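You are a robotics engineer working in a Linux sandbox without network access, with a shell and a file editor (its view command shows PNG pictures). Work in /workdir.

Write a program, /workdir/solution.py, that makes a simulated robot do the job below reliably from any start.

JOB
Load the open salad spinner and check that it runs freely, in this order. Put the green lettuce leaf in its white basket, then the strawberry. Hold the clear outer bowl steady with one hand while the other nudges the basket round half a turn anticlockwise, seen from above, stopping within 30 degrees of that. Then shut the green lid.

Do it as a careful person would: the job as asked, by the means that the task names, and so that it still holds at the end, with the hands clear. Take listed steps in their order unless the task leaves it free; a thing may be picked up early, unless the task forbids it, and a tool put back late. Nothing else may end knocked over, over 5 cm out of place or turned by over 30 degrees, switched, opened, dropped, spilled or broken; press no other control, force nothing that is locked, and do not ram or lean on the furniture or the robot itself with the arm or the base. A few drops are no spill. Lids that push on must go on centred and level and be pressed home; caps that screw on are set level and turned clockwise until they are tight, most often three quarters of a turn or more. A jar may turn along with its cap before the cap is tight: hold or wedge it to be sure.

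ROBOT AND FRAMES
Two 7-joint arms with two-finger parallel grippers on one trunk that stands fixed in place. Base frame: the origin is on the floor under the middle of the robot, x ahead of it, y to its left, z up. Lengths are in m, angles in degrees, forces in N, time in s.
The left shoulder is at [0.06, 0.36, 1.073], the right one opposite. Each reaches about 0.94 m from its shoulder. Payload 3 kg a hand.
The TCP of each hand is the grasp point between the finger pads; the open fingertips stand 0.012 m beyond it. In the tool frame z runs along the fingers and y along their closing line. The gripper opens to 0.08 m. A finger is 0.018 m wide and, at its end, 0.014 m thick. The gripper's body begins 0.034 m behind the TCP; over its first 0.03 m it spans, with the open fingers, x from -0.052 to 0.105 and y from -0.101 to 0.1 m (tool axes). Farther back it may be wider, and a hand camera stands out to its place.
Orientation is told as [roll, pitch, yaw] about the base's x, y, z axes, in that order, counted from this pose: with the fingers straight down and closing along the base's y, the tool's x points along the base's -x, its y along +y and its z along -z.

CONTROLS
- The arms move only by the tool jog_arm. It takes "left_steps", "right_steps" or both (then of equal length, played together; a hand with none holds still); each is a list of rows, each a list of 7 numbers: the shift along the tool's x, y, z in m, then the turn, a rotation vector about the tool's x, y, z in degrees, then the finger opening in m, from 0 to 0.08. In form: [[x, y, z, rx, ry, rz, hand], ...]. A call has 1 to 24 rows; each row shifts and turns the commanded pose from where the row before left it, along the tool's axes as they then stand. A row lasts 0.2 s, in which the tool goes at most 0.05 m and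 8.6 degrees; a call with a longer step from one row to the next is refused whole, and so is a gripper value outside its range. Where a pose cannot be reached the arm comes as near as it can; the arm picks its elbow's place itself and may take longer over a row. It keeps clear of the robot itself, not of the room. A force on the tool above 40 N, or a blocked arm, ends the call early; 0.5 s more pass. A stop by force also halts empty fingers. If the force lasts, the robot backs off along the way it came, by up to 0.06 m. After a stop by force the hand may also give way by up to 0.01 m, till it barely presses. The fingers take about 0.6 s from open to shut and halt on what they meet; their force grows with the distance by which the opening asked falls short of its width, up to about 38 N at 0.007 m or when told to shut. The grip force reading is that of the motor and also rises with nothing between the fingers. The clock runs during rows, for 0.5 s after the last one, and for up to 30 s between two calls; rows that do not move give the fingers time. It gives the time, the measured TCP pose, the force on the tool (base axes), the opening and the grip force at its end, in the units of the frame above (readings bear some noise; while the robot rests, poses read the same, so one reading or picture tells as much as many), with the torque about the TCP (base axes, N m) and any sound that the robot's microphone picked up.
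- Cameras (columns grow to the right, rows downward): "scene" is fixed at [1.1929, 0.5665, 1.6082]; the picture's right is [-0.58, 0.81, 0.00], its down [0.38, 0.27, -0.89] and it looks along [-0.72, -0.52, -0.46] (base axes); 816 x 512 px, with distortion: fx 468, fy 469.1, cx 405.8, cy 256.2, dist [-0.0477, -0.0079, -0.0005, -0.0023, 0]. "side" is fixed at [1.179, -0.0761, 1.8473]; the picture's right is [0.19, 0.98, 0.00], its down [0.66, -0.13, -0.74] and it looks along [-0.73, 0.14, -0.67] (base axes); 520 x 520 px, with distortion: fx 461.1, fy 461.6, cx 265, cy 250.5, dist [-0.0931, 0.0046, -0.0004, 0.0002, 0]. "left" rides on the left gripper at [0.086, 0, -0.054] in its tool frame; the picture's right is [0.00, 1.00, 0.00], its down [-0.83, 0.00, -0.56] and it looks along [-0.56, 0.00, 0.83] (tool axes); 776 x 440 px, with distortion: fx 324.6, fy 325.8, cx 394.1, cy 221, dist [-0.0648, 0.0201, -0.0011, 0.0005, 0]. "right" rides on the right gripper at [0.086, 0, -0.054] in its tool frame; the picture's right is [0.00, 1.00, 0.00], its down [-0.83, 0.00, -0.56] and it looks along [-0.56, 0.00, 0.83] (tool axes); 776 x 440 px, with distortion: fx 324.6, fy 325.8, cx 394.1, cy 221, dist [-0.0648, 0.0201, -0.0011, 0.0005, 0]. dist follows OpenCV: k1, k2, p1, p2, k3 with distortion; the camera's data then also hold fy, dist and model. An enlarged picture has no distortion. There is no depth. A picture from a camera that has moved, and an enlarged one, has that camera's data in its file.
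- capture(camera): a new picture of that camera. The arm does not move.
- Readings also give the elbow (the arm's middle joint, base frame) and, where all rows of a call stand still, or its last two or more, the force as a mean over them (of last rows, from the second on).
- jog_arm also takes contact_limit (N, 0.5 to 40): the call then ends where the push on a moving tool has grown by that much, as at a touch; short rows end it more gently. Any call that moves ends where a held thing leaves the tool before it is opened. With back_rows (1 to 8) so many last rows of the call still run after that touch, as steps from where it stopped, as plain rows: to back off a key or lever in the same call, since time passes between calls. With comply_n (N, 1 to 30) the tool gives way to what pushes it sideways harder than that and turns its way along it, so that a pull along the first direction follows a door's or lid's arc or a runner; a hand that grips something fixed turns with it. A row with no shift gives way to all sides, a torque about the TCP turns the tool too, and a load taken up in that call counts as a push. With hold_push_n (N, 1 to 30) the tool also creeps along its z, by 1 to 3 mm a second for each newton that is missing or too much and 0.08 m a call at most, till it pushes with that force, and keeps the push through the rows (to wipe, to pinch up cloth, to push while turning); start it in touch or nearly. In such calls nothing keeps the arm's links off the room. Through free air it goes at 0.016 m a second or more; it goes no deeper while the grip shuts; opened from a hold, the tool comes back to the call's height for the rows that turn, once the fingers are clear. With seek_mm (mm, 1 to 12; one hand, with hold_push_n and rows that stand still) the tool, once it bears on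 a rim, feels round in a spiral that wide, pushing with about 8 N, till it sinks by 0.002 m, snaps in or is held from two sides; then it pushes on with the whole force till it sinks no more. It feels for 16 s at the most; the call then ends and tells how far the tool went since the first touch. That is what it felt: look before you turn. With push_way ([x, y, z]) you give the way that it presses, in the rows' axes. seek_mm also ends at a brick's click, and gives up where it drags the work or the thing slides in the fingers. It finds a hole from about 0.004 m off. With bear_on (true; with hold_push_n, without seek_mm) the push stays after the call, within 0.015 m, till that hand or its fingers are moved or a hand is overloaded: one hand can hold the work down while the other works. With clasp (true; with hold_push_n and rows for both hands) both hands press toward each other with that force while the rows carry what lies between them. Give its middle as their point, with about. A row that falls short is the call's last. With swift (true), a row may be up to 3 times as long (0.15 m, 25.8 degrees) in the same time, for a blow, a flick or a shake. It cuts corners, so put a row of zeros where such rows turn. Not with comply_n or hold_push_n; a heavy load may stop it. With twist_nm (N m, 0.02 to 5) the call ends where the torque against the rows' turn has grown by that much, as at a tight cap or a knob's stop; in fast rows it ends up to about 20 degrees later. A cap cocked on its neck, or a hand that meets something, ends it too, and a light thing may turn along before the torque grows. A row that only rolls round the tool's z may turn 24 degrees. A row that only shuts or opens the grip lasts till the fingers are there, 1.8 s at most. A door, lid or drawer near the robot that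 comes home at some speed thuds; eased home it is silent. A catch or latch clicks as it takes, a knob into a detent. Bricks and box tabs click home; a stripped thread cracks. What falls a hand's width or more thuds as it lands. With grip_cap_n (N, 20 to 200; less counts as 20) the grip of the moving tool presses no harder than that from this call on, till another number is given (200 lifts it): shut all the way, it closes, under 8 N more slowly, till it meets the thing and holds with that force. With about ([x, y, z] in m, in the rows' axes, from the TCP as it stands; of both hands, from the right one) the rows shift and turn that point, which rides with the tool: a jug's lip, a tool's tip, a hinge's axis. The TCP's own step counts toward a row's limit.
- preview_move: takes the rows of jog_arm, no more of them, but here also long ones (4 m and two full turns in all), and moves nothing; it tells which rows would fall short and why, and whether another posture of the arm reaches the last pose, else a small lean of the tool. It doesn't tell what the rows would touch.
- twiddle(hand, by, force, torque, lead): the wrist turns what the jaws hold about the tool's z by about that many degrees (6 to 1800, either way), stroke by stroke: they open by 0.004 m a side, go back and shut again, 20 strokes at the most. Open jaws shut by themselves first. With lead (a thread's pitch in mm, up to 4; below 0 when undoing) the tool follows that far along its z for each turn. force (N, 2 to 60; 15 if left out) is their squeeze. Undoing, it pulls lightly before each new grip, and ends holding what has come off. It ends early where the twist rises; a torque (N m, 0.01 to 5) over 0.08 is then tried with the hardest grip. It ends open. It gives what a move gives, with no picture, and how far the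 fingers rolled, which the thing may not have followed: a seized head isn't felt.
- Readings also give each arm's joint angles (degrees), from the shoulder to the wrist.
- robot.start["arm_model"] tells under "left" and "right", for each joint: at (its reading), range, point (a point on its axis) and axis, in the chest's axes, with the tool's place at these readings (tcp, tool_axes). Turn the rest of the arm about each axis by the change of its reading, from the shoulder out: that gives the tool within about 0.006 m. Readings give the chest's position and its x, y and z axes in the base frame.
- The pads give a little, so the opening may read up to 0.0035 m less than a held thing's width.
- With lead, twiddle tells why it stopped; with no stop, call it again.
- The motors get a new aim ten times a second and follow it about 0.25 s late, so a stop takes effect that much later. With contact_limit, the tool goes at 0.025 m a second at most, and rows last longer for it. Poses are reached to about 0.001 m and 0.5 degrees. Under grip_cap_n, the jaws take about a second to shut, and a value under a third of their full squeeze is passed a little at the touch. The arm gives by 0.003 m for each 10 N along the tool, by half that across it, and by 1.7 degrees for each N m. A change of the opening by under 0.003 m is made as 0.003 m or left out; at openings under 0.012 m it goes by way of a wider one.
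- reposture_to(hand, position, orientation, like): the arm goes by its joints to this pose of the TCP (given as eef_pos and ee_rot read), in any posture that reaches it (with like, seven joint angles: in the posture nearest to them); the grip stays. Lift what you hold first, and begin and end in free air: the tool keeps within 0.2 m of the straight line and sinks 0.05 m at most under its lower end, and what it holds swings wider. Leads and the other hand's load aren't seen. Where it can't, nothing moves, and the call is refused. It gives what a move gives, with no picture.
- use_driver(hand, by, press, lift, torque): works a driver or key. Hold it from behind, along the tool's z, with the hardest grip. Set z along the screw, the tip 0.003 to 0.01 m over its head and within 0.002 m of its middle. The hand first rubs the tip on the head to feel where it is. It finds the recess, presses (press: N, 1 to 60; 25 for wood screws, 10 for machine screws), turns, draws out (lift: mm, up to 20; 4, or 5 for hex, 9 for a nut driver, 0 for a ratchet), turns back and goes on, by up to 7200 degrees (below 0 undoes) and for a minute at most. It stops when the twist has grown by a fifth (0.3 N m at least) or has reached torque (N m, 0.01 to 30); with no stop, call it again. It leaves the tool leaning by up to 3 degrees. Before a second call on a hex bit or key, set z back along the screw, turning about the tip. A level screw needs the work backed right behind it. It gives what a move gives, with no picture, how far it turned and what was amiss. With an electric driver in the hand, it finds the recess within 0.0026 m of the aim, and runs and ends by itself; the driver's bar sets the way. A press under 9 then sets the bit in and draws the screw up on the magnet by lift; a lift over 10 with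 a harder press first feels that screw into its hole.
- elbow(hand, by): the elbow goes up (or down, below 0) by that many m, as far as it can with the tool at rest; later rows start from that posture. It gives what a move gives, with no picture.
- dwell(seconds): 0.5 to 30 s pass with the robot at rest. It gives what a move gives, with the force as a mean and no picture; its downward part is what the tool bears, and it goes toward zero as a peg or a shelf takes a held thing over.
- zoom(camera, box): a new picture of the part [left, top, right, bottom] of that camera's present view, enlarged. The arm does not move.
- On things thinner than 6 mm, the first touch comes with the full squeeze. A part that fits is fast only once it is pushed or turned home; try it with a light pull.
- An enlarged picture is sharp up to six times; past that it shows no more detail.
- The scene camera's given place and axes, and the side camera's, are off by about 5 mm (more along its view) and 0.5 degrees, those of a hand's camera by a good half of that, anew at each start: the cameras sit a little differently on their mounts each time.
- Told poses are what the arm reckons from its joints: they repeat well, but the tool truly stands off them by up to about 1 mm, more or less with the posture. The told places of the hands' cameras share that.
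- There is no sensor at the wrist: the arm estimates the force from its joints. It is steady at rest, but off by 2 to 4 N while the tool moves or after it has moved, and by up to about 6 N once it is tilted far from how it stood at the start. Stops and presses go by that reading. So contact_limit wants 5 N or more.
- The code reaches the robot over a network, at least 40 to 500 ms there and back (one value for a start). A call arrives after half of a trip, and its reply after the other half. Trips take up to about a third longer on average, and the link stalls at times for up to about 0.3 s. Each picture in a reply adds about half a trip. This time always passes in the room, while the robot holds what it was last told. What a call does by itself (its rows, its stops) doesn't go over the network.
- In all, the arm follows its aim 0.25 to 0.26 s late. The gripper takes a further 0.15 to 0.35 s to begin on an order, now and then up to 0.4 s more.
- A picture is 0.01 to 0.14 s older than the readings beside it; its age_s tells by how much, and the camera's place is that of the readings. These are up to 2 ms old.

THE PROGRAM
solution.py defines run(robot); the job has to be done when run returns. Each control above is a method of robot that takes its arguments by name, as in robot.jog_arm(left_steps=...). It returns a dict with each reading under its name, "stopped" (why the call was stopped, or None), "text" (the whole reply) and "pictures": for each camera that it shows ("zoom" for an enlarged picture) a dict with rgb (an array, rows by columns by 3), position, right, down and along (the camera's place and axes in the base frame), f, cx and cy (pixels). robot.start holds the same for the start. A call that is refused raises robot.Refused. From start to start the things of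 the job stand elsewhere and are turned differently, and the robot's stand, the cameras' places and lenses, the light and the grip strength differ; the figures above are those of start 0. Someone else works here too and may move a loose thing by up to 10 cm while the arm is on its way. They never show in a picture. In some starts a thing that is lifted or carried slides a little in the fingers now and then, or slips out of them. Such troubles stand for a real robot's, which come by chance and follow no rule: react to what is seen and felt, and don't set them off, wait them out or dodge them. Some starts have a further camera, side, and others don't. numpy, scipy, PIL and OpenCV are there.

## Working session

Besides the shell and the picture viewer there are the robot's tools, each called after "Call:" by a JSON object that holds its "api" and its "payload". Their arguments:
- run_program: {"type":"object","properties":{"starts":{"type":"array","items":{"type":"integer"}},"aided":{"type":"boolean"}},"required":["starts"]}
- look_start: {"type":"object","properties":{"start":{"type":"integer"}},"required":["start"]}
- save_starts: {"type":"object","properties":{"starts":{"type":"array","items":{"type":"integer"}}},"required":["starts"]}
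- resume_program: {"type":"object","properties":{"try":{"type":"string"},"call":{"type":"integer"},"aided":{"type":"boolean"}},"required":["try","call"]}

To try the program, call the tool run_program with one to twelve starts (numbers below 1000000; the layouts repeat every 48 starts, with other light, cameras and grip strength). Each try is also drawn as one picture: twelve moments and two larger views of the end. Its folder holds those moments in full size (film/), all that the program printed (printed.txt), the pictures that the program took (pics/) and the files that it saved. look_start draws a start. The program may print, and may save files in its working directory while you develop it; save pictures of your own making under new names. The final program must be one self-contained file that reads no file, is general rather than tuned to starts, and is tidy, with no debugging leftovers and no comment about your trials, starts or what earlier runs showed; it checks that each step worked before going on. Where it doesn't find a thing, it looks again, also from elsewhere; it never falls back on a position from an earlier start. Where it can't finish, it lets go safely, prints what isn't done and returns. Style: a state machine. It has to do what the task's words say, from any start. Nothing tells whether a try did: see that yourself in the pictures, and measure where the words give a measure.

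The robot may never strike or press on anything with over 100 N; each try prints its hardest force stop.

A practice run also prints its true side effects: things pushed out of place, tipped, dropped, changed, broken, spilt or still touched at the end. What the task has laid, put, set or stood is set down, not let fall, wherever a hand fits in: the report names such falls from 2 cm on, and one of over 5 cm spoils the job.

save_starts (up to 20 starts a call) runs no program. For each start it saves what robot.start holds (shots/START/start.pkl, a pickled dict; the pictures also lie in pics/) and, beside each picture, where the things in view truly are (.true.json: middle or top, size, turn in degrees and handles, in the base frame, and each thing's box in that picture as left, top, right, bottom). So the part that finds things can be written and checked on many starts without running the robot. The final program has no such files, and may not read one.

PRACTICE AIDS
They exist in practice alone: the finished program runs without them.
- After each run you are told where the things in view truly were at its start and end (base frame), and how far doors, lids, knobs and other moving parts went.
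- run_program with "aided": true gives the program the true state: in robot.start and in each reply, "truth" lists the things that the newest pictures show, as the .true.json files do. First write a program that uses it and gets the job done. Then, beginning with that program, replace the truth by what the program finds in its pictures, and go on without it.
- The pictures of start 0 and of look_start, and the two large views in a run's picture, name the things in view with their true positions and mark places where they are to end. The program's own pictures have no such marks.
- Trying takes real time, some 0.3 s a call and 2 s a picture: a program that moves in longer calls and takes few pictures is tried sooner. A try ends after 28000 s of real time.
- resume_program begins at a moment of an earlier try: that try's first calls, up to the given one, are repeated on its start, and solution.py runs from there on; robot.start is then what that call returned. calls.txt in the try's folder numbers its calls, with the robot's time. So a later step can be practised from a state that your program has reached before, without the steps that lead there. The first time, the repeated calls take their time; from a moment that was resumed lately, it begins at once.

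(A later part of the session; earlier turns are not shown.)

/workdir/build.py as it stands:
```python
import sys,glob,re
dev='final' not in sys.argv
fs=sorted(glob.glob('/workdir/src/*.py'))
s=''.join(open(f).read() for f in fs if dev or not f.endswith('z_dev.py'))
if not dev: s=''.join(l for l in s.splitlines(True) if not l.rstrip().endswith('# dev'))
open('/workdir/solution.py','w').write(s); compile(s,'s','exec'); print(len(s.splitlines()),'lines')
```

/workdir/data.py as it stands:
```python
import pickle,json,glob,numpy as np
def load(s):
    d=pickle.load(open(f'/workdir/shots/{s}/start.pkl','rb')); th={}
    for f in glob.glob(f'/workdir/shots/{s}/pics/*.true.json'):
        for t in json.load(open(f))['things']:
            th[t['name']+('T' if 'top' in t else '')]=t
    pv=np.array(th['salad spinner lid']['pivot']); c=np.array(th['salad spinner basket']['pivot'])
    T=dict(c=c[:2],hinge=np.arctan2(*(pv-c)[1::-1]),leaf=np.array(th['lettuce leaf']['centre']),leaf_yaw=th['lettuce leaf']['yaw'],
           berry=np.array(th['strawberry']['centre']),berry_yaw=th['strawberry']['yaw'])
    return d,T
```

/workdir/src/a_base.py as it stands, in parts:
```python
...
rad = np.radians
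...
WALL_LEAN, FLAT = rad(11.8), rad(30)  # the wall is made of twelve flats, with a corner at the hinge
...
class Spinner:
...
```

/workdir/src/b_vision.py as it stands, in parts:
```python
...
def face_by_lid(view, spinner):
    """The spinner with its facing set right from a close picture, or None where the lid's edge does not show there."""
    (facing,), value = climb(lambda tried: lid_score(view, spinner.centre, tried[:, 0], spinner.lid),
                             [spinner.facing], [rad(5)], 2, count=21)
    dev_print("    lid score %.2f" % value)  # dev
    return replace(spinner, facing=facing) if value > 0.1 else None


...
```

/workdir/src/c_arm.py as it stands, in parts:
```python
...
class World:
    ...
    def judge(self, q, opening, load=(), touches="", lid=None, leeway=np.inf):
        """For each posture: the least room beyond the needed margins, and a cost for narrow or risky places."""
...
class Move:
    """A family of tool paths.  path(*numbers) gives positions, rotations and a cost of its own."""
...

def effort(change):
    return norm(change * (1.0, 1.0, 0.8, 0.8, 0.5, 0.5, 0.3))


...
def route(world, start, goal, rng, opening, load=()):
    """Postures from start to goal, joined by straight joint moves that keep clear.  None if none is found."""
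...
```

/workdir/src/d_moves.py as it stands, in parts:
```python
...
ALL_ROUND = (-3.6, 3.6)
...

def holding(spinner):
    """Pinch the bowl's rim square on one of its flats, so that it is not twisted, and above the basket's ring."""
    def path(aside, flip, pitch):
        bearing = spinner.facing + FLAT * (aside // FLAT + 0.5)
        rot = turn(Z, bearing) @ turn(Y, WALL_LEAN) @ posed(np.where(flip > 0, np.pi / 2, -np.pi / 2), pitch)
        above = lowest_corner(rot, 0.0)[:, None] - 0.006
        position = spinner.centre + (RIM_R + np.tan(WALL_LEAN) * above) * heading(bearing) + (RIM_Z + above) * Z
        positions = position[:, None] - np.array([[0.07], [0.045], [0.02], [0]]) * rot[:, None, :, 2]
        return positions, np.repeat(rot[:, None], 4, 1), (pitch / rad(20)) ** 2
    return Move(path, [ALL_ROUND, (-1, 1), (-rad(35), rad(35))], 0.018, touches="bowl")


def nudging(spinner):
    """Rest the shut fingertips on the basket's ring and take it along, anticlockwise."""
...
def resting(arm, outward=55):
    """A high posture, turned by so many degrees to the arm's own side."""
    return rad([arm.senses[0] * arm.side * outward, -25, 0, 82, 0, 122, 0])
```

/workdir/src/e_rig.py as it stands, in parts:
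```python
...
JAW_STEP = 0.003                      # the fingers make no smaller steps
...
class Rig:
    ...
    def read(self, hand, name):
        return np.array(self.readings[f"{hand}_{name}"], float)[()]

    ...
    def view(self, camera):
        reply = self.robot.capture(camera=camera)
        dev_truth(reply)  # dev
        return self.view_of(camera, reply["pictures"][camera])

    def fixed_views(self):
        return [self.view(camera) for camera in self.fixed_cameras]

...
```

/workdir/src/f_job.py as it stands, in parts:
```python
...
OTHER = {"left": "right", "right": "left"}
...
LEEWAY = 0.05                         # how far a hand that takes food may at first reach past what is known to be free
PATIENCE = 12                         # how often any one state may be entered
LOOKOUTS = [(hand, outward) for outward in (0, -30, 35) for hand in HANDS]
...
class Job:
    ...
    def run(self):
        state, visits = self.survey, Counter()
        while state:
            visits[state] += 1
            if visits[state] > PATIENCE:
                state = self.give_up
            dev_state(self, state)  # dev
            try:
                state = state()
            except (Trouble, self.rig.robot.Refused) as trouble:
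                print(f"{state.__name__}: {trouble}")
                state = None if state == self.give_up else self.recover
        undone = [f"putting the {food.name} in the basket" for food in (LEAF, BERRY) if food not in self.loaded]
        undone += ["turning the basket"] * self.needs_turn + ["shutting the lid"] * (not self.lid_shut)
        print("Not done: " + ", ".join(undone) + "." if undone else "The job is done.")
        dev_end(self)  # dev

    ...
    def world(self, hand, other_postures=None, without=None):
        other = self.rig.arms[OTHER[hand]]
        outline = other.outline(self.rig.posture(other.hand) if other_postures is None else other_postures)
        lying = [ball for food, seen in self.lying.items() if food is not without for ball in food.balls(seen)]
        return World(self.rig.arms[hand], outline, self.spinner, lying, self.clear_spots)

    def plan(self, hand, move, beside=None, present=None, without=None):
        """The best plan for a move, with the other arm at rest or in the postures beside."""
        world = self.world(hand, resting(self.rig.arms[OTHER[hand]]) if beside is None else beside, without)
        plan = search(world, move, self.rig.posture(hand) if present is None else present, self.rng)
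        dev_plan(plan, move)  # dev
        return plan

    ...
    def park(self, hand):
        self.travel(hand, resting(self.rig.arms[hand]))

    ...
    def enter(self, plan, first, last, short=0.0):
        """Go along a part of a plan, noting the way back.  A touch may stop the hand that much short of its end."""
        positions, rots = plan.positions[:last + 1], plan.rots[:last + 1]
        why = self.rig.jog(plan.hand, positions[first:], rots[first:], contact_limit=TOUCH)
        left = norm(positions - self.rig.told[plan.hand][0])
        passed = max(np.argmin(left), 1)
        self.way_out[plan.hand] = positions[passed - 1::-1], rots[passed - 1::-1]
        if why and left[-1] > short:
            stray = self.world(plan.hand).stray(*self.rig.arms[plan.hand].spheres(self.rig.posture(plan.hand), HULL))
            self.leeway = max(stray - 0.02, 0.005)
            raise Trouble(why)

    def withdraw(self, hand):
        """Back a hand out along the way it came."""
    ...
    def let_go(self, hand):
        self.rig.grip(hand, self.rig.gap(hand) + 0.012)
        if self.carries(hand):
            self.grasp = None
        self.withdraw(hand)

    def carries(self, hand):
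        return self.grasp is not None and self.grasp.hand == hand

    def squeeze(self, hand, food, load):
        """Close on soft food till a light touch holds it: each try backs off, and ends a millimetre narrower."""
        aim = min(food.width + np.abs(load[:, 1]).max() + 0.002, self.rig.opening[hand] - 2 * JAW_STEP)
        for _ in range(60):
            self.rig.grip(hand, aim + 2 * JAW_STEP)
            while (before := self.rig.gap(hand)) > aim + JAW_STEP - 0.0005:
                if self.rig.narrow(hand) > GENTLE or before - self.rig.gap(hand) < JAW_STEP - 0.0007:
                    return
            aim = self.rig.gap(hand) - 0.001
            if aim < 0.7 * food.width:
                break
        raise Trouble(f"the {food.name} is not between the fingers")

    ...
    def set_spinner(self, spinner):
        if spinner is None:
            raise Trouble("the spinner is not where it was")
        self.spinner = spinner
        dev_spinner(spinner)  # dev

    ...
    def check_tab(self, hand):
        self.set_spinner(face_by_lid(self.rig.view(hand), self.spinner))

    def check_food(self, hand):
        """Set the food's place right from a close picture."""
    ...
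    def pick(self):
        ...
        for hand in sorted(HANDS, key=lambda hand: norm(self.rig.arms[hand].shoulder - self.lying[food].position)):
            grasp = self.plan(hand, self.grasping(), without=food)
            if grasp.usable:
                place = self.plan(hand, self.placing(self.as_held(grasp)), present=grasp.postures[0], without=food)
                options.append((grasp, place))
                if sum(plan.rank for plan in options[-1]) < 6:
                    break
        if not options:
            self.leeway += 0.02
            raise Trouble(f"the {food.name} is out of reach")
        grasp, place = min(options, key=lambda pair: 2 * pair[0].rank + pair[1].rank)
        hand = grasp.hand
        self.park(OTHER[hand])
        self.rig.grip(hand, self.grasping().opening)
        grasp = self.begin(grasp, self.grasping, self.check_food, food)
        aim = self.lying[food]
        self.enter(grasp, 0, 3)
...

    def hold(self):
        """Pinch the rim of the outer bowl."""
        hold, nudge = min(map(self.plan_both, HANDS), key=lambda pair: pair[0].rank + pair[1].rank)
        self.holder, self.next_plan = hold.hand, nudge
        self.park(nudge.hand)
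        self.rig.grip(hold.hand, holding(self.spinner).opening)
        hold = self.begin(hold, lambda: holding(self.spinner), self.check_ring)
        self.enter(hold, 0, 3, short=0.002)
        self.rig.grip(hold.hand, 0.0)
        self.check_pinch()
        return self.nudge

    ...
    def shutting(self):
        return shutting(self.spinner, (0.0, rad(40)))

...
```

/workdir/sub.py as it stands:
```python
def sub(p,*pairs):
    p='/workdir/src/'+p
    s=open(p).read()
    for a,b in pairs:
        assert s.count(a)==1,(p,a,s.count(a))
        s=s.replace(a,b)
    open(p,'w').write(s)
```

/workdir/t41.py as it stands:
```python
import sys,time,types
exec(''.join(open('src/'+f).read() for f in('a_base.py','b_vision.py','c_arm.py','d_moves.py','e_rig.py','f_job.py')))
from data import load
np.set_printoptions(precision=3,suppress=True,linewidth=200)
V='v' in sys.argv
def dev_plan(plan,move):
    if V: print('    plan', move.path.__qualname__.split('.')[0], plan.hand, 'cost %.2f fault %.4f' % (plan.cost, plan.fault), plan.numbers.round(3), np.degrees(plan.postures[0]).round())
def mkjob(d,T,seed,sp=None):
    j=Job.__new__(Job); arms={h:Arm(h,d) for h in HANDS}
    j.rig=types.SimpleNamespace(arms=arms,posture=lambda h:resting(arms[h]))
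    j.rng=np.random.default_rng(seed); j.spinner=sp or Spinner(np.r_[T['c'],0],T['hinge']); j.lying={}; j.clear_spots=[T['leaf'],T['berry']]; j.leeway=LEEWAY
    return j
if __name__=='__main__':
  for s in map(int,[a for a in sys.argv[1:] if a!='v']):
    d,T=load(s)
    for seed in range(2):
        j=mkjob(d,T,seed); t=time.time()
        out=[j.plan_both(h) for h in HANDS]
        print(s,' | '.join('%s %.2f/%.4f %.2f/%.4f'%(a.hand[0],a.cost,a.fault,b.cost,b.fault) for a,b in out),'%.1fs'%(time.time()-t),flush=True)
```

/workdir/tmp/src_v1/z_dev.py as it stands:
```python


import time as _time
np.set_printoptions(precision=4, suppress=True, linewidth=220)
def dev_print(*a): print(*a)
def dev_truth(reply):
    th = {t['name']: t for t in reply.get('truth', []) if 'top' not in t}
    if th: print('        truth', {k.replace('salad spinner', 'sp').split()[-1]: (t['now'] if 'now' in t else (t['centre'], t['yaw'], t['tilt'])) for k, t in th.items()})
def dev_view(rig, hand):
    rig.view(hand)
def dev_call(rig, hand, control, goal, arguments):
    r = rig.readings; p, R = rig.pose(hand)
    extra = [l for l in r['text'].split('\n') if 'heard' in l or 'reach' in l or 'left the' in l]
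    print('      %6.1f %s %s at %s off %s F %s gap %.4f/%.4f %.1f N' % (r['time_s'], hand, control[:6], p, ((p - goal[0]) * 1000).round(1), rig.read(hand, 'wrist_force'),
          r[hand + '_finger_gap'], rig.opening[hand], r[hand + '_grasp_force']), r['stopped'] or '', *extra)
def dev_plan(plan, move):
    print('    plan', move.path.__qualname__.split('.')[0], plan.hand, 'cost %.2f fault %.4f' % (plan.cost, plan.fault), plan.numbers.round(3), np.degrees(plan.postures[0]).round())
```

View /workdir/tmp/v.png

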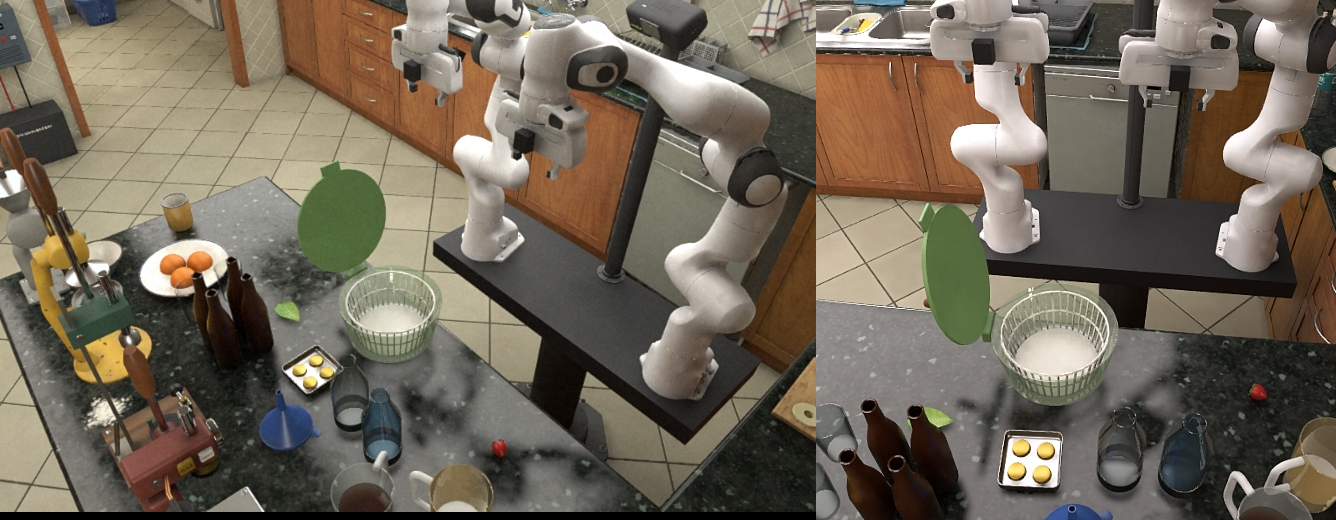

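```bash
cd /workdir; python - <<'E'
from sub import sub
sub('f_job.py',
("""PATIENCE = 12                         # how often any one state may be entered""",
 """PATIENCE = 12                         # how often a state may be entered, for each food and after them"""),
("""            visits[state] += 1
            if visits[state] > PATIENCE:
""","""            visits[state, self.food] += 1
            if visits[state, self.food] > PATIENCE:
"""),
("self.rig.opening[hand] - 2 * JAW_STEP)","self.rig.opening[hand] - 3 * JAW_STEP - 0.0005)"),
("self.leeway = max(stray - 0.02, 0.005)","self.leeway = max(stray - 0.03, 0.005)"),
("self.leeway += 0.02","self.leeway += 0.01"),
("""        self.set_spinner(face_by_lid(self.rig.view(hand), self.spinner))

""","""        \"\"\"Set the lid's place right from a close picture.  Failing that, see from afar that it is still there.\"\"\"
        seen = face_by_lid(self.rig.view(hand), self.spinner)
        if seen or not any(face_by_lid(view, self.spinner) for view in self.rig.fixed_views()):
            self.set_spinner(seen)

"""),
("""    def hold(self):
        \"\"\"Pinch the rim of the outer bowl.\"\"\"
        hold, nudge = min(map(self.plan_both, HANDS), key=lambda pair: pair[0].rank + pair[1].rank)
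""","""    def pairings(self):
        \"\"\"Pairs of plans for holding and nudging: the likeliest, and then one for each place on the rim.\"\"\"
        yield min(map(self.plan_both, HANDS), key=joint_rank)
        holds = [self.plan(hand, holding(self.spinner, (flat, flat + 0.99 * FLAT)))
                 for hand in HANDS for flat in FLAT * np.arange(-5, 5) + np.pi]
        for hold in self.rng.permutation([hold for hold in holds if hold.sound]):
            yield hold, self.plan(OTHER[hold.hand], nudging(self.spinner), hold.postures[-1])

    def hold(self):
        \"\"\"Pinch the rim of the outer bowl.\"\"\"
        options = []
        for pair in self.pairings():
            options.append(pair)
            if all(plan.sound for plan in pair):
                break
        hold, nudge = min(options, key=joint_rank)
"""))
sub('c_arm.py',
("""def effort(change):""","""def joint_rank(plans):
    \"\"\"Orders sets of plans by their worst fault, and the sound ones by cost.\"\"\"
    return max(0 if plan.sound else plan.fault for plan in plans), sum(plan.cost for plan in plans)


def effort(change):"""))
sub('d_moves.py',
("def holding(spinner):","def holding(spinner, asides=ALL_ROUND):"),
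("Move(path, [ALL_ROUND, (-1, 1), (-rad(35), rad(35))], 0.018","Move(path, [asides, (-1, 1), (-rad(35), rad(35))], 0.018"))
E
cat > t46.py <<'E'
exec(open('t41.py').read().split("if __name__")[0])
def tryout(j):
    t=time.time(); options=[]
    for pair in j.pairings():
        options.append(pair)
        if all(p.sound for p in pair): break
    a,b=min(options,key=joint_rank); t=time.time()-t; r=''
    if a.usable and b.usable:
        rest={h:resting(j.rig.arms[h]) for h in HANDS}
        c1=route(j.world(a.hand,rest[b.hand]),rest[a.hand],a.postures[0],j.rng,0.018)
        c2=route(j.world(b.hand,a.postures[-1]),rest[b.hand],b.postures[0],j.rng,0.0)
        # way out: the nudger at its start, the holder backed off
        r='routes %s %s'%tuple('NONE' if c is None else len(c) for c in (c1,c2))
        wd=j.world(a.hand,b.postures[0]).judge(a.postures,0.018,touches='bowl')[0].min()
        outs=[route(j.world(p.hand,o.postures[0]),p.postures[0],rest[p.hand],j.rng,0.018) for p,o in((a,b),(b,a))]
        r+=' backoff %.3f outs %s'%(wd,['NONE' if c is None else len(c) for c in outs])
    return 'n=%d %s %.2f/%.4f %.2f/%.4f %.0fs %s'%(len(options),a.hand[0],a.cost,a.fault,b.cost,b.fault,t,r)
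if __name__=='__main__':
  for s in map(int,[a for a in sys.argv[1:] if a!='v']):
    d,T=load(s)
    for seed in range(3): print(s,tryout(mkjob(d,T,seed)),flush=True)
E
export OMP_NUM_THREADS=1 OPENBLAS_NUM_THREADS=1; time python t46.py 28
```

```text
28 n=12 r 1.11/0.0000 10.22/0.0017 109s routes 3 3 backoff -0.002 outs [3, 3]
28 n=12 r 1.20/0.0001 4.83/0.0027 104s routes 3 3 backoff -0.015 outs ['NONE', 3]
28 n=12 r 1.20/0.0002 4.64/0.0025 98s routes 3 3 backoff -0.015 outs ['NONE', 3]
real	5m22.507s
user	5m11.001s
sys	0m9.636s
```

```bash
cd /workdir; python - <<'E'
from sub import sub
sub('f_job.py',
("[hold for hold in holds if hold.sound]","[hold for hold in holds if hold.fault < 0.001]"),
("""        self.withdraw(hand)
        self.let_go(self.holder)
""","""        self.withdraw(hand)
        self.park(hand)
        self.let_go(self.holder)
"""))
E
sed -i "s/^        options.append(pair)/        options.append(pair); V and print(pair[0].hand,pair[0].numbers,['%.2f %.4f'%(p.cost,p.fault) for p in pair])/" t46.py; sed -i "s/for seed in range(3)/for seed in range(2)/" t46.py
export OMP_NUM_THREADS=1 OPENBLAS_NUM_THREADS=1; time python t46.py 28 v | grep -v "plan nudg"
```

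```text
    plan holding left cost 2.00 fault 0.0000 [-2.409 -0.626  0.143] [-44.  43.  79.  92. -28.  81.  35.]
    plan holding right cost 5.45 fault 0.0116 [0.824 0.024 0.538] [ -8.  64.  72.  40. -32. 118.  37.]
left [-2.409 -0.626  0.143] ['2.00 0.0000', '6.23 0.0067']
    plan holding left cost 3.43 fault 0.0545 [ 1.006  0.149 -0.135] [ 41.  40.   2.  57. -15.  86.  43.]
    plan holding left cost 5.47 fault 0.0655 [ 1.421  0.592 -0.485] [ 65.  70. -77.  34.  38.  94.  54.]
    plan holding left cost 2.67 fault 0.0884 [ 1.639 -0.813 -0.164] [-123.  -68.   93.   49.   79.  106. -111.]
    plan holding left cost 6.06 fault 0.0004 [ 2.534 -0.73  -0.553] [  7.  57.  21.  34.  16.  91. -69.]
    plan holding left cost 0.68 fault 0.0000 [ 2.87  -0.817 -0.127] [  5.  45.  23.  51.  -2.  88. -39.]
    plan holding left cost 0.40 fault 0.0000 [ 3.532 -0.612 -0.02 ] [ -8.  29.  31.  79.  -3.  77. -11.]
    plan holding left cost 0.35 fault 0.0000 [ 4.024 -0.185  0.002] [-19.  12.  37. 104.   5.  63.  14.]
    plan holding left cost 0.38 fault 0.0000 [ 4.538 -1.     0.019] [-22.  -3.  41. 120.  13.  55.  41.]
    plan holding left cost 0.62 fault 0.0000 [ 4.969  0.682 -0.008] [ -5. -10.  32. 128.   9.  49. -98.]
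    plan holding left cost 0.62 fault 0.0000 [ 5.236  0.535 -0.007] [ -3. -10.  31. 128.   8.  49. -98.]
    plan holding right cost 5.45 fault 0.0116 [0.709 0.613 0.538] [ -8.  64.  72.  40. -32. 118.  37.]
    plan holding right cost 3.61 fault 0.0316 [ 1.414  0.641 -0.165] [ 67.  37. -64.  86.  49.  76. -31.]
    plan holding right cost 6.84 fault 0.0352 [ 1.914  0.089 -0.269] [ 16.  38.   5.  63.  17.  75. -41.]
    plan holding right cost 12.99 fault 0.0427 [ 2.094  0.994 -0.611] [  4.  63.  43.  32.  -1.  86. -61.]
    plan holding right cost 4.71 fault 0.1266 [ 3.113 -0.395 -0.511] [-113.  -74.   83.   39.   58.  110.   76.]
    plan holding right cost 5.52 fault 0.0494 [3.182 0.583 0.611] [  61.   48.  -26.   55.  -16.   77. -106.]
    plan holding right cost 1.20 fault 0.0002 [ 3.665 -0.983 -0.243] [-112.  -65.  111.   35.   42.   94.   32.]
    plan holding right cost 0.72 fault 0.0000 [ 4.283 -0.355 -0.038] [ 63.  37. -25.  65.   3.  81.  13.]
    plan holding right cost 1.01 fault 0.0000 [ 5.009  0.711 -0.166] [  29.   28.   26.   78.  -25.   86. -181.]
    plan holding right cost 1.11 fault 0.0000 [ 5.236 -1.     0.158] [-92. -37. 124.  79.  16.  83. -24.]
left [ 5.236  0.535 -0.007] ['0.62 0.0000', '6.04 0.0185']
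left [ 3.532 -0.612 -0.02 ] ['0.40 0.0000', '5.39 0.0079']
right [ 5.009  0.711 -0.166] ['1.01 0.0000', '10.23 0.0029']
right [ 4.283 -0.355 -0.038] ['0.72 0.0000', '5.78 0.0251']
left [ 4.969  0.682 -0.008] ['0.62 0.0000', '6.02 0.0187']
left [ 2.87  -0.817 -0.127] ['0.68 0.0000', '5.42 0.0127']
left [ 2.534 -0.73  -0.553] ['6.06 0.0004', '6.43 0.0083']
right [ 3.665 -0.983 -0.243] ['1.20 0.0002', '4.85 0.0025']
right [ 5.236 -1.     0.158] ['1.11 0.0000', '10.22 0.0017']
left [ 4.024 -0.185  0.002] ['0.35 0.0000', '4.88 0.0088']
left [ 4.538 -1.     0.019] ['0.38 0.0000', '6.28 0.0157']
28 n=12 r 1.11/0.0000 10.22/0.0017 101s routes 3 3 backoff -0.002 outs [3, 3]
    plan holding left cost 2.52 fault 0.0000 [-2.346 -0.047  0.225] [-41.  55.  85.  84. -37.  92.  39.]
    plan holding right cost 5.44 fault 0.0116 [0.678 0.647 0.537] [ -8.  64.  72.  40. -32. 118.  37.]
left [-2.346 -0.047  0.225] ['2.52 0.0000', '6.18 0.0037']
    plan holding left cost 3.43 fault 0.0545 [ 0.583  0.25  -0.135] [ 41.  40.   2.  57. -16.  86.  43.]
    plan holding left cost 5.47 fault 0.0655 [ 1.531  0.567 -0.485] [ 65.  70. -77.  34.  38.  94.  54.]
    plan holding left cost 5.29 fault 0.1061 [ 1.874 -0.07  -0.536] [ 17.  44.   2.  55.  26.  96. -98.]
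    plan holding left cost 6.06 fault 0.0005 [ 2.299 -0.838 -0.552] [  6.  58.  21.  34.  16.  91. -69.]
    plan holding left cost 0.68 fault 0.0000 [ 3.122 -0.546 -0.129] [  5.  45.  23.  51.  -2.  88. -39.]
    plan holding left cost 0.40 fault 0.0000 [ 3.294 -0.39  -0.021] [ -8.  29.  31.  79.  -3.  77. -11.]
    plan holding left cost 0.35 fault 0.0000 [ 3.722 -0.865  0.002] [-18.  12.  36. 104.   5.  63.  14.]
    plan holding left cost 0.38 fault 0.0000 [ 4.548 -0.369  0.018] [-21.  -3.  41. 120.  13.  55.  41.]
    plan holding left cost 0.62 fault 0.0000 [ 4.869  0.622 -0.005] [ -4. -10.  32. 128.   8.  49. -98.]
    plan holding left cost 0.65 fault 0.0000 [ 5.236  0.611 -0.03 ] [-76.  27. 110. 127. -30.  54. -71.]
    plan holding right cost 5.45 fault 0.0116 [0.573 0.309 0.538] [ -8.  64.  72.  40. -32. 118.  37.]
    plan holding right cost 3.61 fault 0.0316 [ 1.452  0.03  -0.164] [ 66.  37. -64.  86.  49.  76. -31.]
    plan holding right cost 6.86 fault 0.0353 [ 1.671  0.499 -0.271] [ 17.  37.   4.  63.  17.  75. -41.]
    plan holding right cost 12.99 fault 0.0427 [ 2.613  1.    -0.611] [  4.  63.  43.  32.  -1.  86. -61.]
    plan holding right cost 4.78 fault 0.1209 [ 2.651 -0.472 -0.494] [-118.  -75.   77.   31.   68.  114.   79.]
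    plan holding right cost 5.17 fault 0.0384 [ 3.417 -0.489 -0.611] [-117.  -57.  146.   42.   -7.   86.   69.]
    plan holding right cost 1.20 fault 0.0001 [ 4.107 -0.439 -0.247] [-111.  -65.  111.   37.   41.   93.   32.]
    plan holding right cost 0.57 fault 0.0000 [ 4.427 -1.    -0.03 ] [-95. -57. 107.  62.  41.  90.  -2.]
    plan holding right cost 1.01 fault 0.0000 [ 4.81   0.3   -0.166] [  29.   28.   26.   77.  -25.   86. -181.]
    plan holding right cost 2.51 fault 0.0000 [ 5.236 -0.785  0.333] [ 31.  43.  34.  56. -34. 106.  -0.]
right [ 4.427 -1.    -0.03 ] ['0.57 0.0000', '5.35 0.0133']
right [ 4.81   0.3   -0.166] ['1.01 0.0000', '10.09 0.0030']
left [ 3.122 -0.546 -0.129] ['0.68 0.0000', '4.94 0.0144']
left [ 4.548 -0.369  0.018] ['0.38 0.0000', '6.21 0.0156']
left [ 3.294 -0.39  -0.021] ['0.40 0.0000', '5.56 0.0080']
right [ 5.236 -0.785  0.333] ['2.51 0.0000', '6.14 0.0396']
left [ 4.869  0.622 -0.005] ['0.62 0.0000', '6.38 0.0187']
right [ 4.107 -0.439 -0.247] ['1.20 0.0001', '4.83 0.0027']
left [ 3.722 -0.865  0.002] ['0.35 0.0000', '4.87 0.0090']
left [ 5.236  0.611 -0.03 ] ['0.65 0.0000', '6.06 0.0184']
left [ 2.299 -0.838 -0.552] ['6.06 0.0005', '6.47 0.0082']
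28 n=12 r 1.20/0.0001 4.83/0.0027 98s routes 3 3 backoff -0.015 outs ['NONE', 3]
real	3m24.784s
user	3m18.494s
sys	0m6.092s
```

```bash
cd /workdir; python - <<'E'
from sub import sub
sub('f_job.py',
("""        holds = [self.plan(hand, holding(self.spinner, (flat, flat + 0.99 * FLAT)))
                 for hand in HANDS for flat in FLAT * np.arange(-5, 5) + np.pi]
""","""        holds = [self.plan(hand, holding(self.spinner, FLAT * np.array([flat + 0.1, flat + 0.9])))
                 for hand in HANDS for flat in range(1, 11)]
"""))
E
cat > t47.py <<'E'
exec(open('t46.py').read().split("if __name__=='__main__':\n  for s")[0])
rg=np.random.default_rng(int(sys.argv[1]))
for i in range(int(sys.argv[2])):
    s=int(rg.integers(36)); d,T=load(s); sp=Spinner(np.r_[T['c']+rg.normal(0,0.015,2),0],rg.uniform(-np.pi,np.pi))
    j=mkjob(d,T,i,sp); r=tryout(j)
    sh=min((j.plan(h,j.shutting()) for h in HANDS),key=lambda p:p.rank)
    print(s,sp.centre[:2],'%4.0f'%np.degrees(sp.facing),r,'| shut %s %.2f/%.4f end %.0f'%(sh.hand[0],sh.cost,sh.fault,np.degrees(sh.numbers[0])),flush=True)
E
python - <<'E'
from data import load
import numpy as np
for s in range(36):
    d,T=load(s); print(s,T['c'],round(np.degrees(T['hinge'])),end=' | ')
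E
export OMP_NUM_THREADS=1 OPENBLAS_NUM_THREADS=1; (python t47.py 1 45 > tmp/o1.txt 2>&1 &); python t47.py 2 45 > tmp/o2.txt 2>&1; sleep 20; cat tmp/o1.txt tmp/o2.txt | wc -l
```

```text
0 [0.617 0.178] -180 | 1 [0.706 0.12 ] 0 | 2 [0.653 0.162] -154 | 3 [ 0.718 -0.092] -83 | 4 [0.681 0.028] 171 | 5 [0.633 0.054] -16 | 6 [ 0.623 -0.04 ] -99 | 7 [0.807 0.116] 172 | 8 [0.669 0.039] -101 | 9 [0.726 0.035] 51 | 10 [ 0.649 -0.029] 128 | 11 [ 0.632 -0.023] -179 | 12 [0.663 0.057] -171 | 13 [ 0.781 -0.065] -87 | 14 [0.614 0.11 ] -176 | 15 [0.627 0.016] 93 | 16 [0.625 0.033] 19 | 17 [0.725 0.033] 72 | 18 [0.452 0.463] 109 | 19 [ 0.703 -0.113] 171 | 20 [ 0.704 -0.051] 98 | 21 [0.655 0.193] 99 | 22 [0.715 0.134] 57 | 23 [0.598 0.02 ] 0 | 24 [0.617 0.048] -87 | 25 [ 0.658 -0.014] 166 | 26 [0.613 0.085] 98 | 27 [0.624 0.117] -41 | 28 [0.646 0.03 ] -136 | 29 [0.615 0.159] 98 | 30 [ 0.626 -0.126] -87 | 31 [ 0.702 -0.068] 171 | 32 [ 0.675 -0.052] 15 | 33 [ 0.598 -0.002] -5 | 34 [ 0.629 -0.013] -172 | 35 [ 0.62  -0.088] 88 | 
Still running in the background as job /tmp/bash_jobs.1000/5d1d933b45df (pid 10431).
```

```bash
cd /workdir; cat tmp/o1.txt tmp/o2.txt | wc -l; cat tmp/o1.txt tmp/o2.txt | grep -E "n=([2-9]|1[0-9])|NONE|shut . [0-9.]+/0.00[1-9]|shut . [0-9.]+/0.0[1-9]|end [1-9]|Error"
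```

```text
90
17 [0.737 0.038]  162 n=1 l 3.96/0.0000 0.91/0.0003 14s routes 2 2 backoff 0.006 outs [2, 2] | shut l 5.75/0.0006 end 15
17 [0.729 0.046]  151 n=10 l 4.55/0.0081 0.68/0.0000 79s  | shut r 4.02/0.0005 end 0
7 [0.83  0.093]  -49 n=1 r 0.73/0.0000 0.94/0.0001 5s routes 2 2 backoff 0.036 outs [2, 2] | shut r 9.94/0.0780 end 20
21 [0.664 0.231] -140 n=8 r 5.00/0.0369 0.61/0.0000 41s  | shut l 1.38/0.0000 end 0
3 [ 0.74  -0.093]    2 n=1 l 0.52/0.0000 0.57/0.0000 5s routes 2 2 backoff 0.035 outs [2, 2] | shut r 9.71/0.0145 end 39
18 [0.443 0.447] -135 n=11 r 4.94/0.0231 0.81/0.0000 45s  | shut l 1.43/0.0000 end 0
31 [ 0.706 -0.076]   22 n=1 l 0.46/0.0000 0.54/0.0000 5s routes 2 2 backoff 0.035 outs [2, 2] | shut l 12.30/0.0024 end 40
3 [ 0.734 -0.081]   52 n=1 r 0.58/0.0000 0.76/0.0000 5s routes 2 3 backoff 0.035 outs [2, 3] | shut l 8.62/0.0005 end 22
1 [0.724 0.121]  171 n=1 l 1.67/0.0000 1.61/0.0004 6s routes 2 2 backoff 0.018 outs [2, 2] | shut l 4.49/0.0001 end 10
19 [ 0.73  -0.108] -165 n=1 r 2.31/0.0000 1.38/0.0004 11s routes 2 2 backoff 0.005 outs [2, 2] | shut r 2.82/0.0005 end 1
7 [0.803 0.122]  166 n=7 l 4.49/0.0071 3.62/0.0006 60s  | shut l 7.48/0.0006 end 27
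19 [ 0.694 -0.114]   21 n=1 l 0.49/0.0000 0.52/0.0000 5s routes 2 2 backoff 0.035 outs [2, 2] | shut r 6.57/0.0006 end 19
```

```bash
cd /workdir; python build.py
```

```text
1581 lines
```

Call:
{"api": "run_program", "payload": {"starts": [28,30,76,78], "aided": true}}

```text
start 28: the program ran to its end; ended at 404 s after 196 calls; force stops 0; side effects: none; picture: runs/051_start28/film.png
truly, at the start (base frame, m): lettuce leaf middle [0.609, -0.447, 0.904], turned -99.0 degrees; salad spinner basket top [0.646, 0.03, 0.916], turned 134.0 degrees; strawberry middle [0.835, 0.472, 0.914], turned 165.0 degrees; salad spinner middle [0.641, 0.025, 0.964], turned 134.0 degrees; salad spinner basket middle [0.646, 0.03, 0.947], turned to -0.0 degrees (shut 0.0, open 360.0); salad spinner lid middle [0.521, -0.09, 1.158], turned to 105.0 degrees (shut 0.0, open 105.0); salad spinner crank middle [0.496, -0.115, 1.103], turned to -0.0 degrees (shut 0.0, open 360.0)
truly, at the end (base frame, m): lettuce leaf middle [0.628, 0.068, 0.92], turned -87.0 degrees; salad spinner middle [0.638, 0.026, 0.964], turned 136.0 degrees; salad spinner basket middle [0.643, 0.032, 0.947], turned to 185.4 degrees (shut 0.0, open 360.0); salad spinner lid middle [0.645, 0.033, 1.029], turned to -0.0 degrees (shut 0.0, open 105.0)
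truly, parts that move: salad spinner basket turns from 0 (shut) to 360 (open) degrees: -0 at the start, -0 to -0 on the way, 0 at the end; salad spinner lid turns from 0 (shut) to 105 (open) degrees: 105 at the start, -0 to 105 on the way, -0 at the end; salad spinner crank turns from 0 (shut) to 360 (open) degrees: -0 at the start, -0 to 0.2 on the way, 0.2 at the end; cutlery top drawer slides from 0 (shut) to 380 (open) mm: 0 at the start, 0 to 0 on the way, 0 at the end; butter churn paddle turns from 0 (shut) to 360 (open) degrees: 0 at the start, 0 to 0 on the way, 0 at the end; butter churn crank turns from 0 (shut) to 360 (open) degrees: 0 at the start, 0 to 0 on the way, 0 at the end; salad spinner basket turns from 0 (shut) to 360 (open) degrees: -0 at the start, -0 to -0 on the way, -0 at the end; salad spinner basket turns from 0 (shut) to 360 (open) degrees: -0.1 at the start, -0.2 to 185.1 on the way, 185.1 at the end
ff [-0.3 -0.1  0.6] F [ 0.6  0.6 -0.9] gap 0.0618/0.0620 0.1 N 
    lid angle 0.0
STATE retire 396.7
       399.2 left repost at [0.6365 0.3581 1.3833] off [-0.1  0.6 -0.6] F [ 0.   0.7 -0.3] gap 0.0618/0.0620 0.0 N 
       401.3 left repost at [0.4578 0.5658 1.4365] off [-0.5  0.5 -0. ] F [ 2.   0.5 -1.1] gap 0.0618/0.0620 0.0 N 
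       403.5 left repost at [0.2372 0.614  1.4669] off [-0.6 -0.  -0.3] F [ 0.5 -0.6 -1. ] gap 0.0618/0.0620 0.2 N 
The job is done.
                                                                                                                                                                                                                                                                                                                                                                                                                                                                                                                                                                                                                                                                                                                                                                                                                                                                                                                                                                                                                                                                                                                                                                                                                                                                                                                                                                                                                                                                                                                                                                                                                                                                                                                                                                                                                                                                                                                                                                            
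STATES survey pick place inspect pick recover survey pick place inspect hold nudge inspect shut recover survey shut check_lid retire

start 30: the program ran to its end; ended at 562 s after 350 calls; force stops 0; side effects: none; picture: runs/051_start30/film.png
truly, at the start (base frame, m): lettuce leaf middle [0.79, -0.352, 0.904], turned -174.0 degrees; salad spinner basket top [0.626, -0.126, 0.916], turned -177.0 degrees; strawberry middle [0.661, 0.288, 0.914], turned 158.0 degrees; salad spinner middle [0.626, -0.133, 0.964], turned -177.0 degrees; salad spinner basket middle [0.626, -0.126, 0.947], turned to 0.0 degrees (shut 0.0, open 360.0); salad spinner lid middle [0.634, -0.298, 1.158], turned to 105.0 degrees (shut 0.0, open 105.0); salad spinner crank middle [0.636, -0.334, 1.103], turned to 0.0 degrees (shut 0.0, open 360.0)
truly, at the end (base frame, m): salad spinner middle [0.627, -0.133, 0.964], turned -176.0 degrees; salad spinner basket middle [0.627, -0.125, 0.947], turned to 180.0 degrees (shut 0.0, open 360.0); salad spinner lid middle [0.626, -0.123, 1.029], turned to -0.0 degrees (shut 0.0, open 105.0); food dehydrator heat dial middle [0.16, 0.816, 1.137], turned to 0.0 degrees (shut 0.0, open 180.0)
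truly, parts that move: salad spinner basket turns from 0 (shut) to 360 (open) degrees: 0 at the start, 0 to 180.1 on the way, 180.1 at the end; salad spinner lid turns from 0 (shut) to 105 (open) degrees: 105 at the start, -0 to 105 on the way, -0 at the end; salad spinner crank turns from 0 (shut) to 360 (open) degrees: 0 at the start, -0.2 to 0 on the way, -0.2 at the end; food dehydrator heat dial turns from 0 (shut) to 180 (open) degrees: 0 at the start, 0 to 0 on the way, 0 at the end; cutlery top drawer slides from 0 (shut) to 380 (open) mm: 0 at the start, 0 to 0 on the way, 0 at the end; cutlery second drawer slides from 0 (shut) to 380 (open) mm: 0 at the start, 0 to 0 on the way, 0 at the end; salad spinner basket turns from 0 (shut) to 360 (open) degrees: 90.3 at the start, 90.3 to 180.4 on the way, 180.2 at the end; salad spinner basket turns from 0 (shut) to 360 (open) degrees: 179.6 at the start, 179.6 to 179.6 on the way, 179.6 at the end
0.188  0.231 -3.566  0.399] [  12.   13.   19.   67.  -23.   89. -128.]
       557.2 right repost at [ 0.6595 -0.1227  1.3322] off [ 0.5 -0.  -0.1] F [-1.3 -0.7 -0.3] gap 0.0619/0.0621 0.0 N 
    lid angle 0.0
STATE retire 557.2
       559.9 right repost at [ 0.5275 -0.4969  1.4165] off [-0.2  0.2  0.1] F [-0.9  0.4 -0.3] gap 0.0619/0.0621 0.1 N 
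       562.2 right repost at [ 0.2372 -0.6139  1.4672] off [-0.6 -0.3 -0. ] F [-0.6  0.6  0.3] gap 0.0619/0.0621 0.0 N 
The job is done.
                                                                                                                                                                                                                                                                                                                                                                                                                                                                                                                                                                                                                                                                                                                                                                                                                                                                                                                                                                                                                                                                                                                                                                                                                                                                                                                                                                                                                                                                                                                                                                                                                                                                                                                                                                                                                                                                                                                                                                            
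STATES survey pick recover survey pick place inspect pick place inspect hold nudge inspect shut check_lid retire

start 76: the program ran to its end; ended at 422 s after 218 calls; force stops 0; side effects: none; picture: runs/051_start76/film.png
truly, at the start (base frame, m): lettuce leaf middle [0.609, -0.447, 0.904], turned -99.0 degrees; salad spinner basket top [0.646, 0.03, 0.916], turned 134.0 degrees; strawberry middle [0.835, 0.472, 0.914], turned 165.0 degrees; salad spinner middle [0.641, 0.025, 0.964], turned 134.0 degrees; salad spinner basket middle [0.646, 0.03, 0.947], turned to -0.0 degrees (shut 0.0, open 360.0); salad spinner lid middle [0.521, -0.09, 1.158], turned to 105.0 degrees (shut 0.0, open 105.0); salad spinner crank middle [0.496, -0.115, 1.103], turned to -0.0 degrees (shut 0.0, open 360.0)
truly, at the end (base frame, m): salad spinner middle [0.637, 0.023, 0.964], turned 133.0 degrees; salad spinner basket middle [0.642, 0.028, 0.947], turned to 182.4 degrees (shut 0.0, open 360.0); salad spinner lid middle [0.644, 0.03, 1.029], turned to -0.0 degrees (shut 0.0, open 105.0)
truly, parts that move: salad spinner basket turns from 0 (shut) to 360 (open) degrees: -0 at the start, -0 to 0.2 on the way, 0.2 at the end; salad spinner lid turns from 0 (shut) to 105 (open) degrees: 105 at the start, -0 to 105 on the way, -0 at the end; salad spinner crank turns from 0 (shut) to 360 (open) degrees: -0 at the start, -0.1 to -0 on the way, 0 at the end; cutlery top drawer slides from 0 (shut) to 380 (open) mm: 0 at the start, 0 to 0 on the way, 0 at the end; butter churn paddle turns from 0 (shut) to 360 (open) degrees: 0 at the start, 0 to 0 on the way, 0 at the end; butter churn crank turns from 0 (shut) to 360 (open) degrees: 0 at the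 start, 0 to 0 on the way, 0 at the end; salad spinner basket turns from 0 (shut) to 360 (open) degrees: 0.3 at the start, 0.2 to 0.3 on the way, 0.2 at the end; salad spinner basket turns from 0 (shut) to 360 (open) degrees: 0.2 at the start, 0 to 182.2 on the way, 181.6 at the end
347  1.3735] off [ 0.5  1.2 -1. ] F [ 0.9 -0.3 -1.6] gap 0.0619/0.0620 0.1 N 
       418.1 left repost at [0.4628 0.555  1.4307] off [ 0.6 -0.5  0.5] F [0.6 0.6 0.6] gap 0.0619/0.0620 0.2 N 
       420.7 left repost at [0.2385 0.6142 1.4662] off [ 0.7  0.4 -0.7] F [-0.1  1.2 -0.2] gap 0.0619/0.0620 0.0 N 
       421.6 right repost at [ 0.2377 -0.6138  1.4667] off [-0.   0.1 -0.3] F [-0.8  0.2  1.8] gap 0.0150/0.0151 0.1 N 
The job is done.
                                                                                                                                                                                                                                                                                                                                                                                                                                                                                                                                                                                                                                                                                                                                                                                                                                                                                                                                                                                                                                                                                                                                                                                                                                                                                                                                                                                                                                                                                                                                                                                                                                                                                                                                        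                                                                                                                                                                                                                                    
STATES survey pick recover survey pick place recover survey place recover survey place inspect pick place inspect hold nudge inspect shut check_lid retire

start 78: the program ran to its end; ended at 500 s after 272 calls; force stops 0; side effects: none; picture: runs/051_start78/film.png
truly, at the start (base frame, m): lettuce leaf middle [0.79, -0.352, 0.904], turned -174.0 degrees; salad spinner basket top [0.626, -0.126, 0.916], turned -177.0 degrees; strawberry middle [0.661, 0.288, 0.914], turned 158.0 degrees; salad spinner middle [0.626, -0.133, 0.964], turned -177.0 degrees; salad spinner basket middle [0.626, -0.126, 0.947], turned to 0.0 degrees (shut 0.0, open 360.0); salad spinner lid middle [0.634, -0.298, 1.158], turned to 105.0 degrees (shut 0.0, open 105.0); salad spinner crank middle [0.636, -0.334, 1.103], turned to 0.0 degrees (shut 0.0, open 360.0)
truly, at the end (base frame, m): lettuce leaf middle [0.635, -0.077, 0.92], turned 98.0 degrees; strawberry middle [0.601, -0.121, 0.93], turned -176.0 degrees; salad spinner middle [0.627, -0.129, 0.964], turned -180.0 degrees; salad spinner basket middle [0.627, -0.121, 0.947], turned to 182.6 degrees (shut 0.0, open 360.0); salad spinner lid middle [0.627, -0.119, 1.029], turned to -0.0 degrees (shut 0.0, open 105.0); food dehydrator heat dial middle [0.16, 0.816, 1.137], turned to 0.0 degrees (shut 0.0, open 180.0)
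truly, parts that move: salad spinner basket turns from 0 (shut) to 360 (open) degrees: 0 at the start, 0 to 0 on the way, 0 at the end; salad spinner lid turns from 0 (shut) to 105 (open) degrees: 105 at the start, -0 to 105 on the way, -0 at the end; salad spinner crank turns from 0 (shut) to 360 (open) degrees: 0 at the start, 0 to 0.2 on the way, 0.2 at the end; soda maker vent button slides from 0 (shut) to 3 (open) mm: -0 at the start, -0 to -0 on the way, -0 at the end; food dehydrator heat dial turns from 0 (shut) to 180 (open) degrees: 0 at the start, 0 to 0 on the way, 0 at the end; citrus press ram slides from -2 (shut) to 64 (open) mm: -0 at the start, -0 to -0 on the way, -0 at the end; citrus press lever turns from 0 (shut) to 100 (open) degrees: -0 at the start, -0 to -0 on the way, -0 at the end; cutlery top drawer slides from 0 (shut) to 380 (open) mm: 0 at the start, 0 to 0 on the way, 0 at the end
 -0.2] F [-0.7  1.1  0.4] gap 0.0620/0.0619 0.0 N 
    lid angle 1.0
STATE retire 492.9
       494.3 left repost at [0.2375 0.6142 1.4674] off [-0.1  0.1  0.3] F [-0.9  1.2 -1.7] gap 0.0149/0.0148 0.0 N 
       496.9 right repost at [ 0.5261 -0.4991  1.4204] off [-0.7 -0.1  0.4] F [ 0.1  0.1 -0.5] gap 0.0620/0.0619 0.1 N 
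       499.4 right repost at [ 0.2381 -0.6135  1.4668] off [ 0.   0.2 -0.3] F [-1.   0.8  0.2] gap 0.0620/0.0619 0.1 N 
The job is done.
                                                                                                                                                                                                                                                                                                                                                                                                                                                                                                                                                                                                                                                                                                                                                                                                                                                                                                                                                                                                                                                                                                                                                                                                                                                                                                                                                                                                                                                                                                                                                                                                                                                                                                                                                                                                                                                                                                                                                                            
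STATES survey seek pick recover survey pick recover survey pick place inspect pick place inspect hold nudge inspect shut check_lid retire
```

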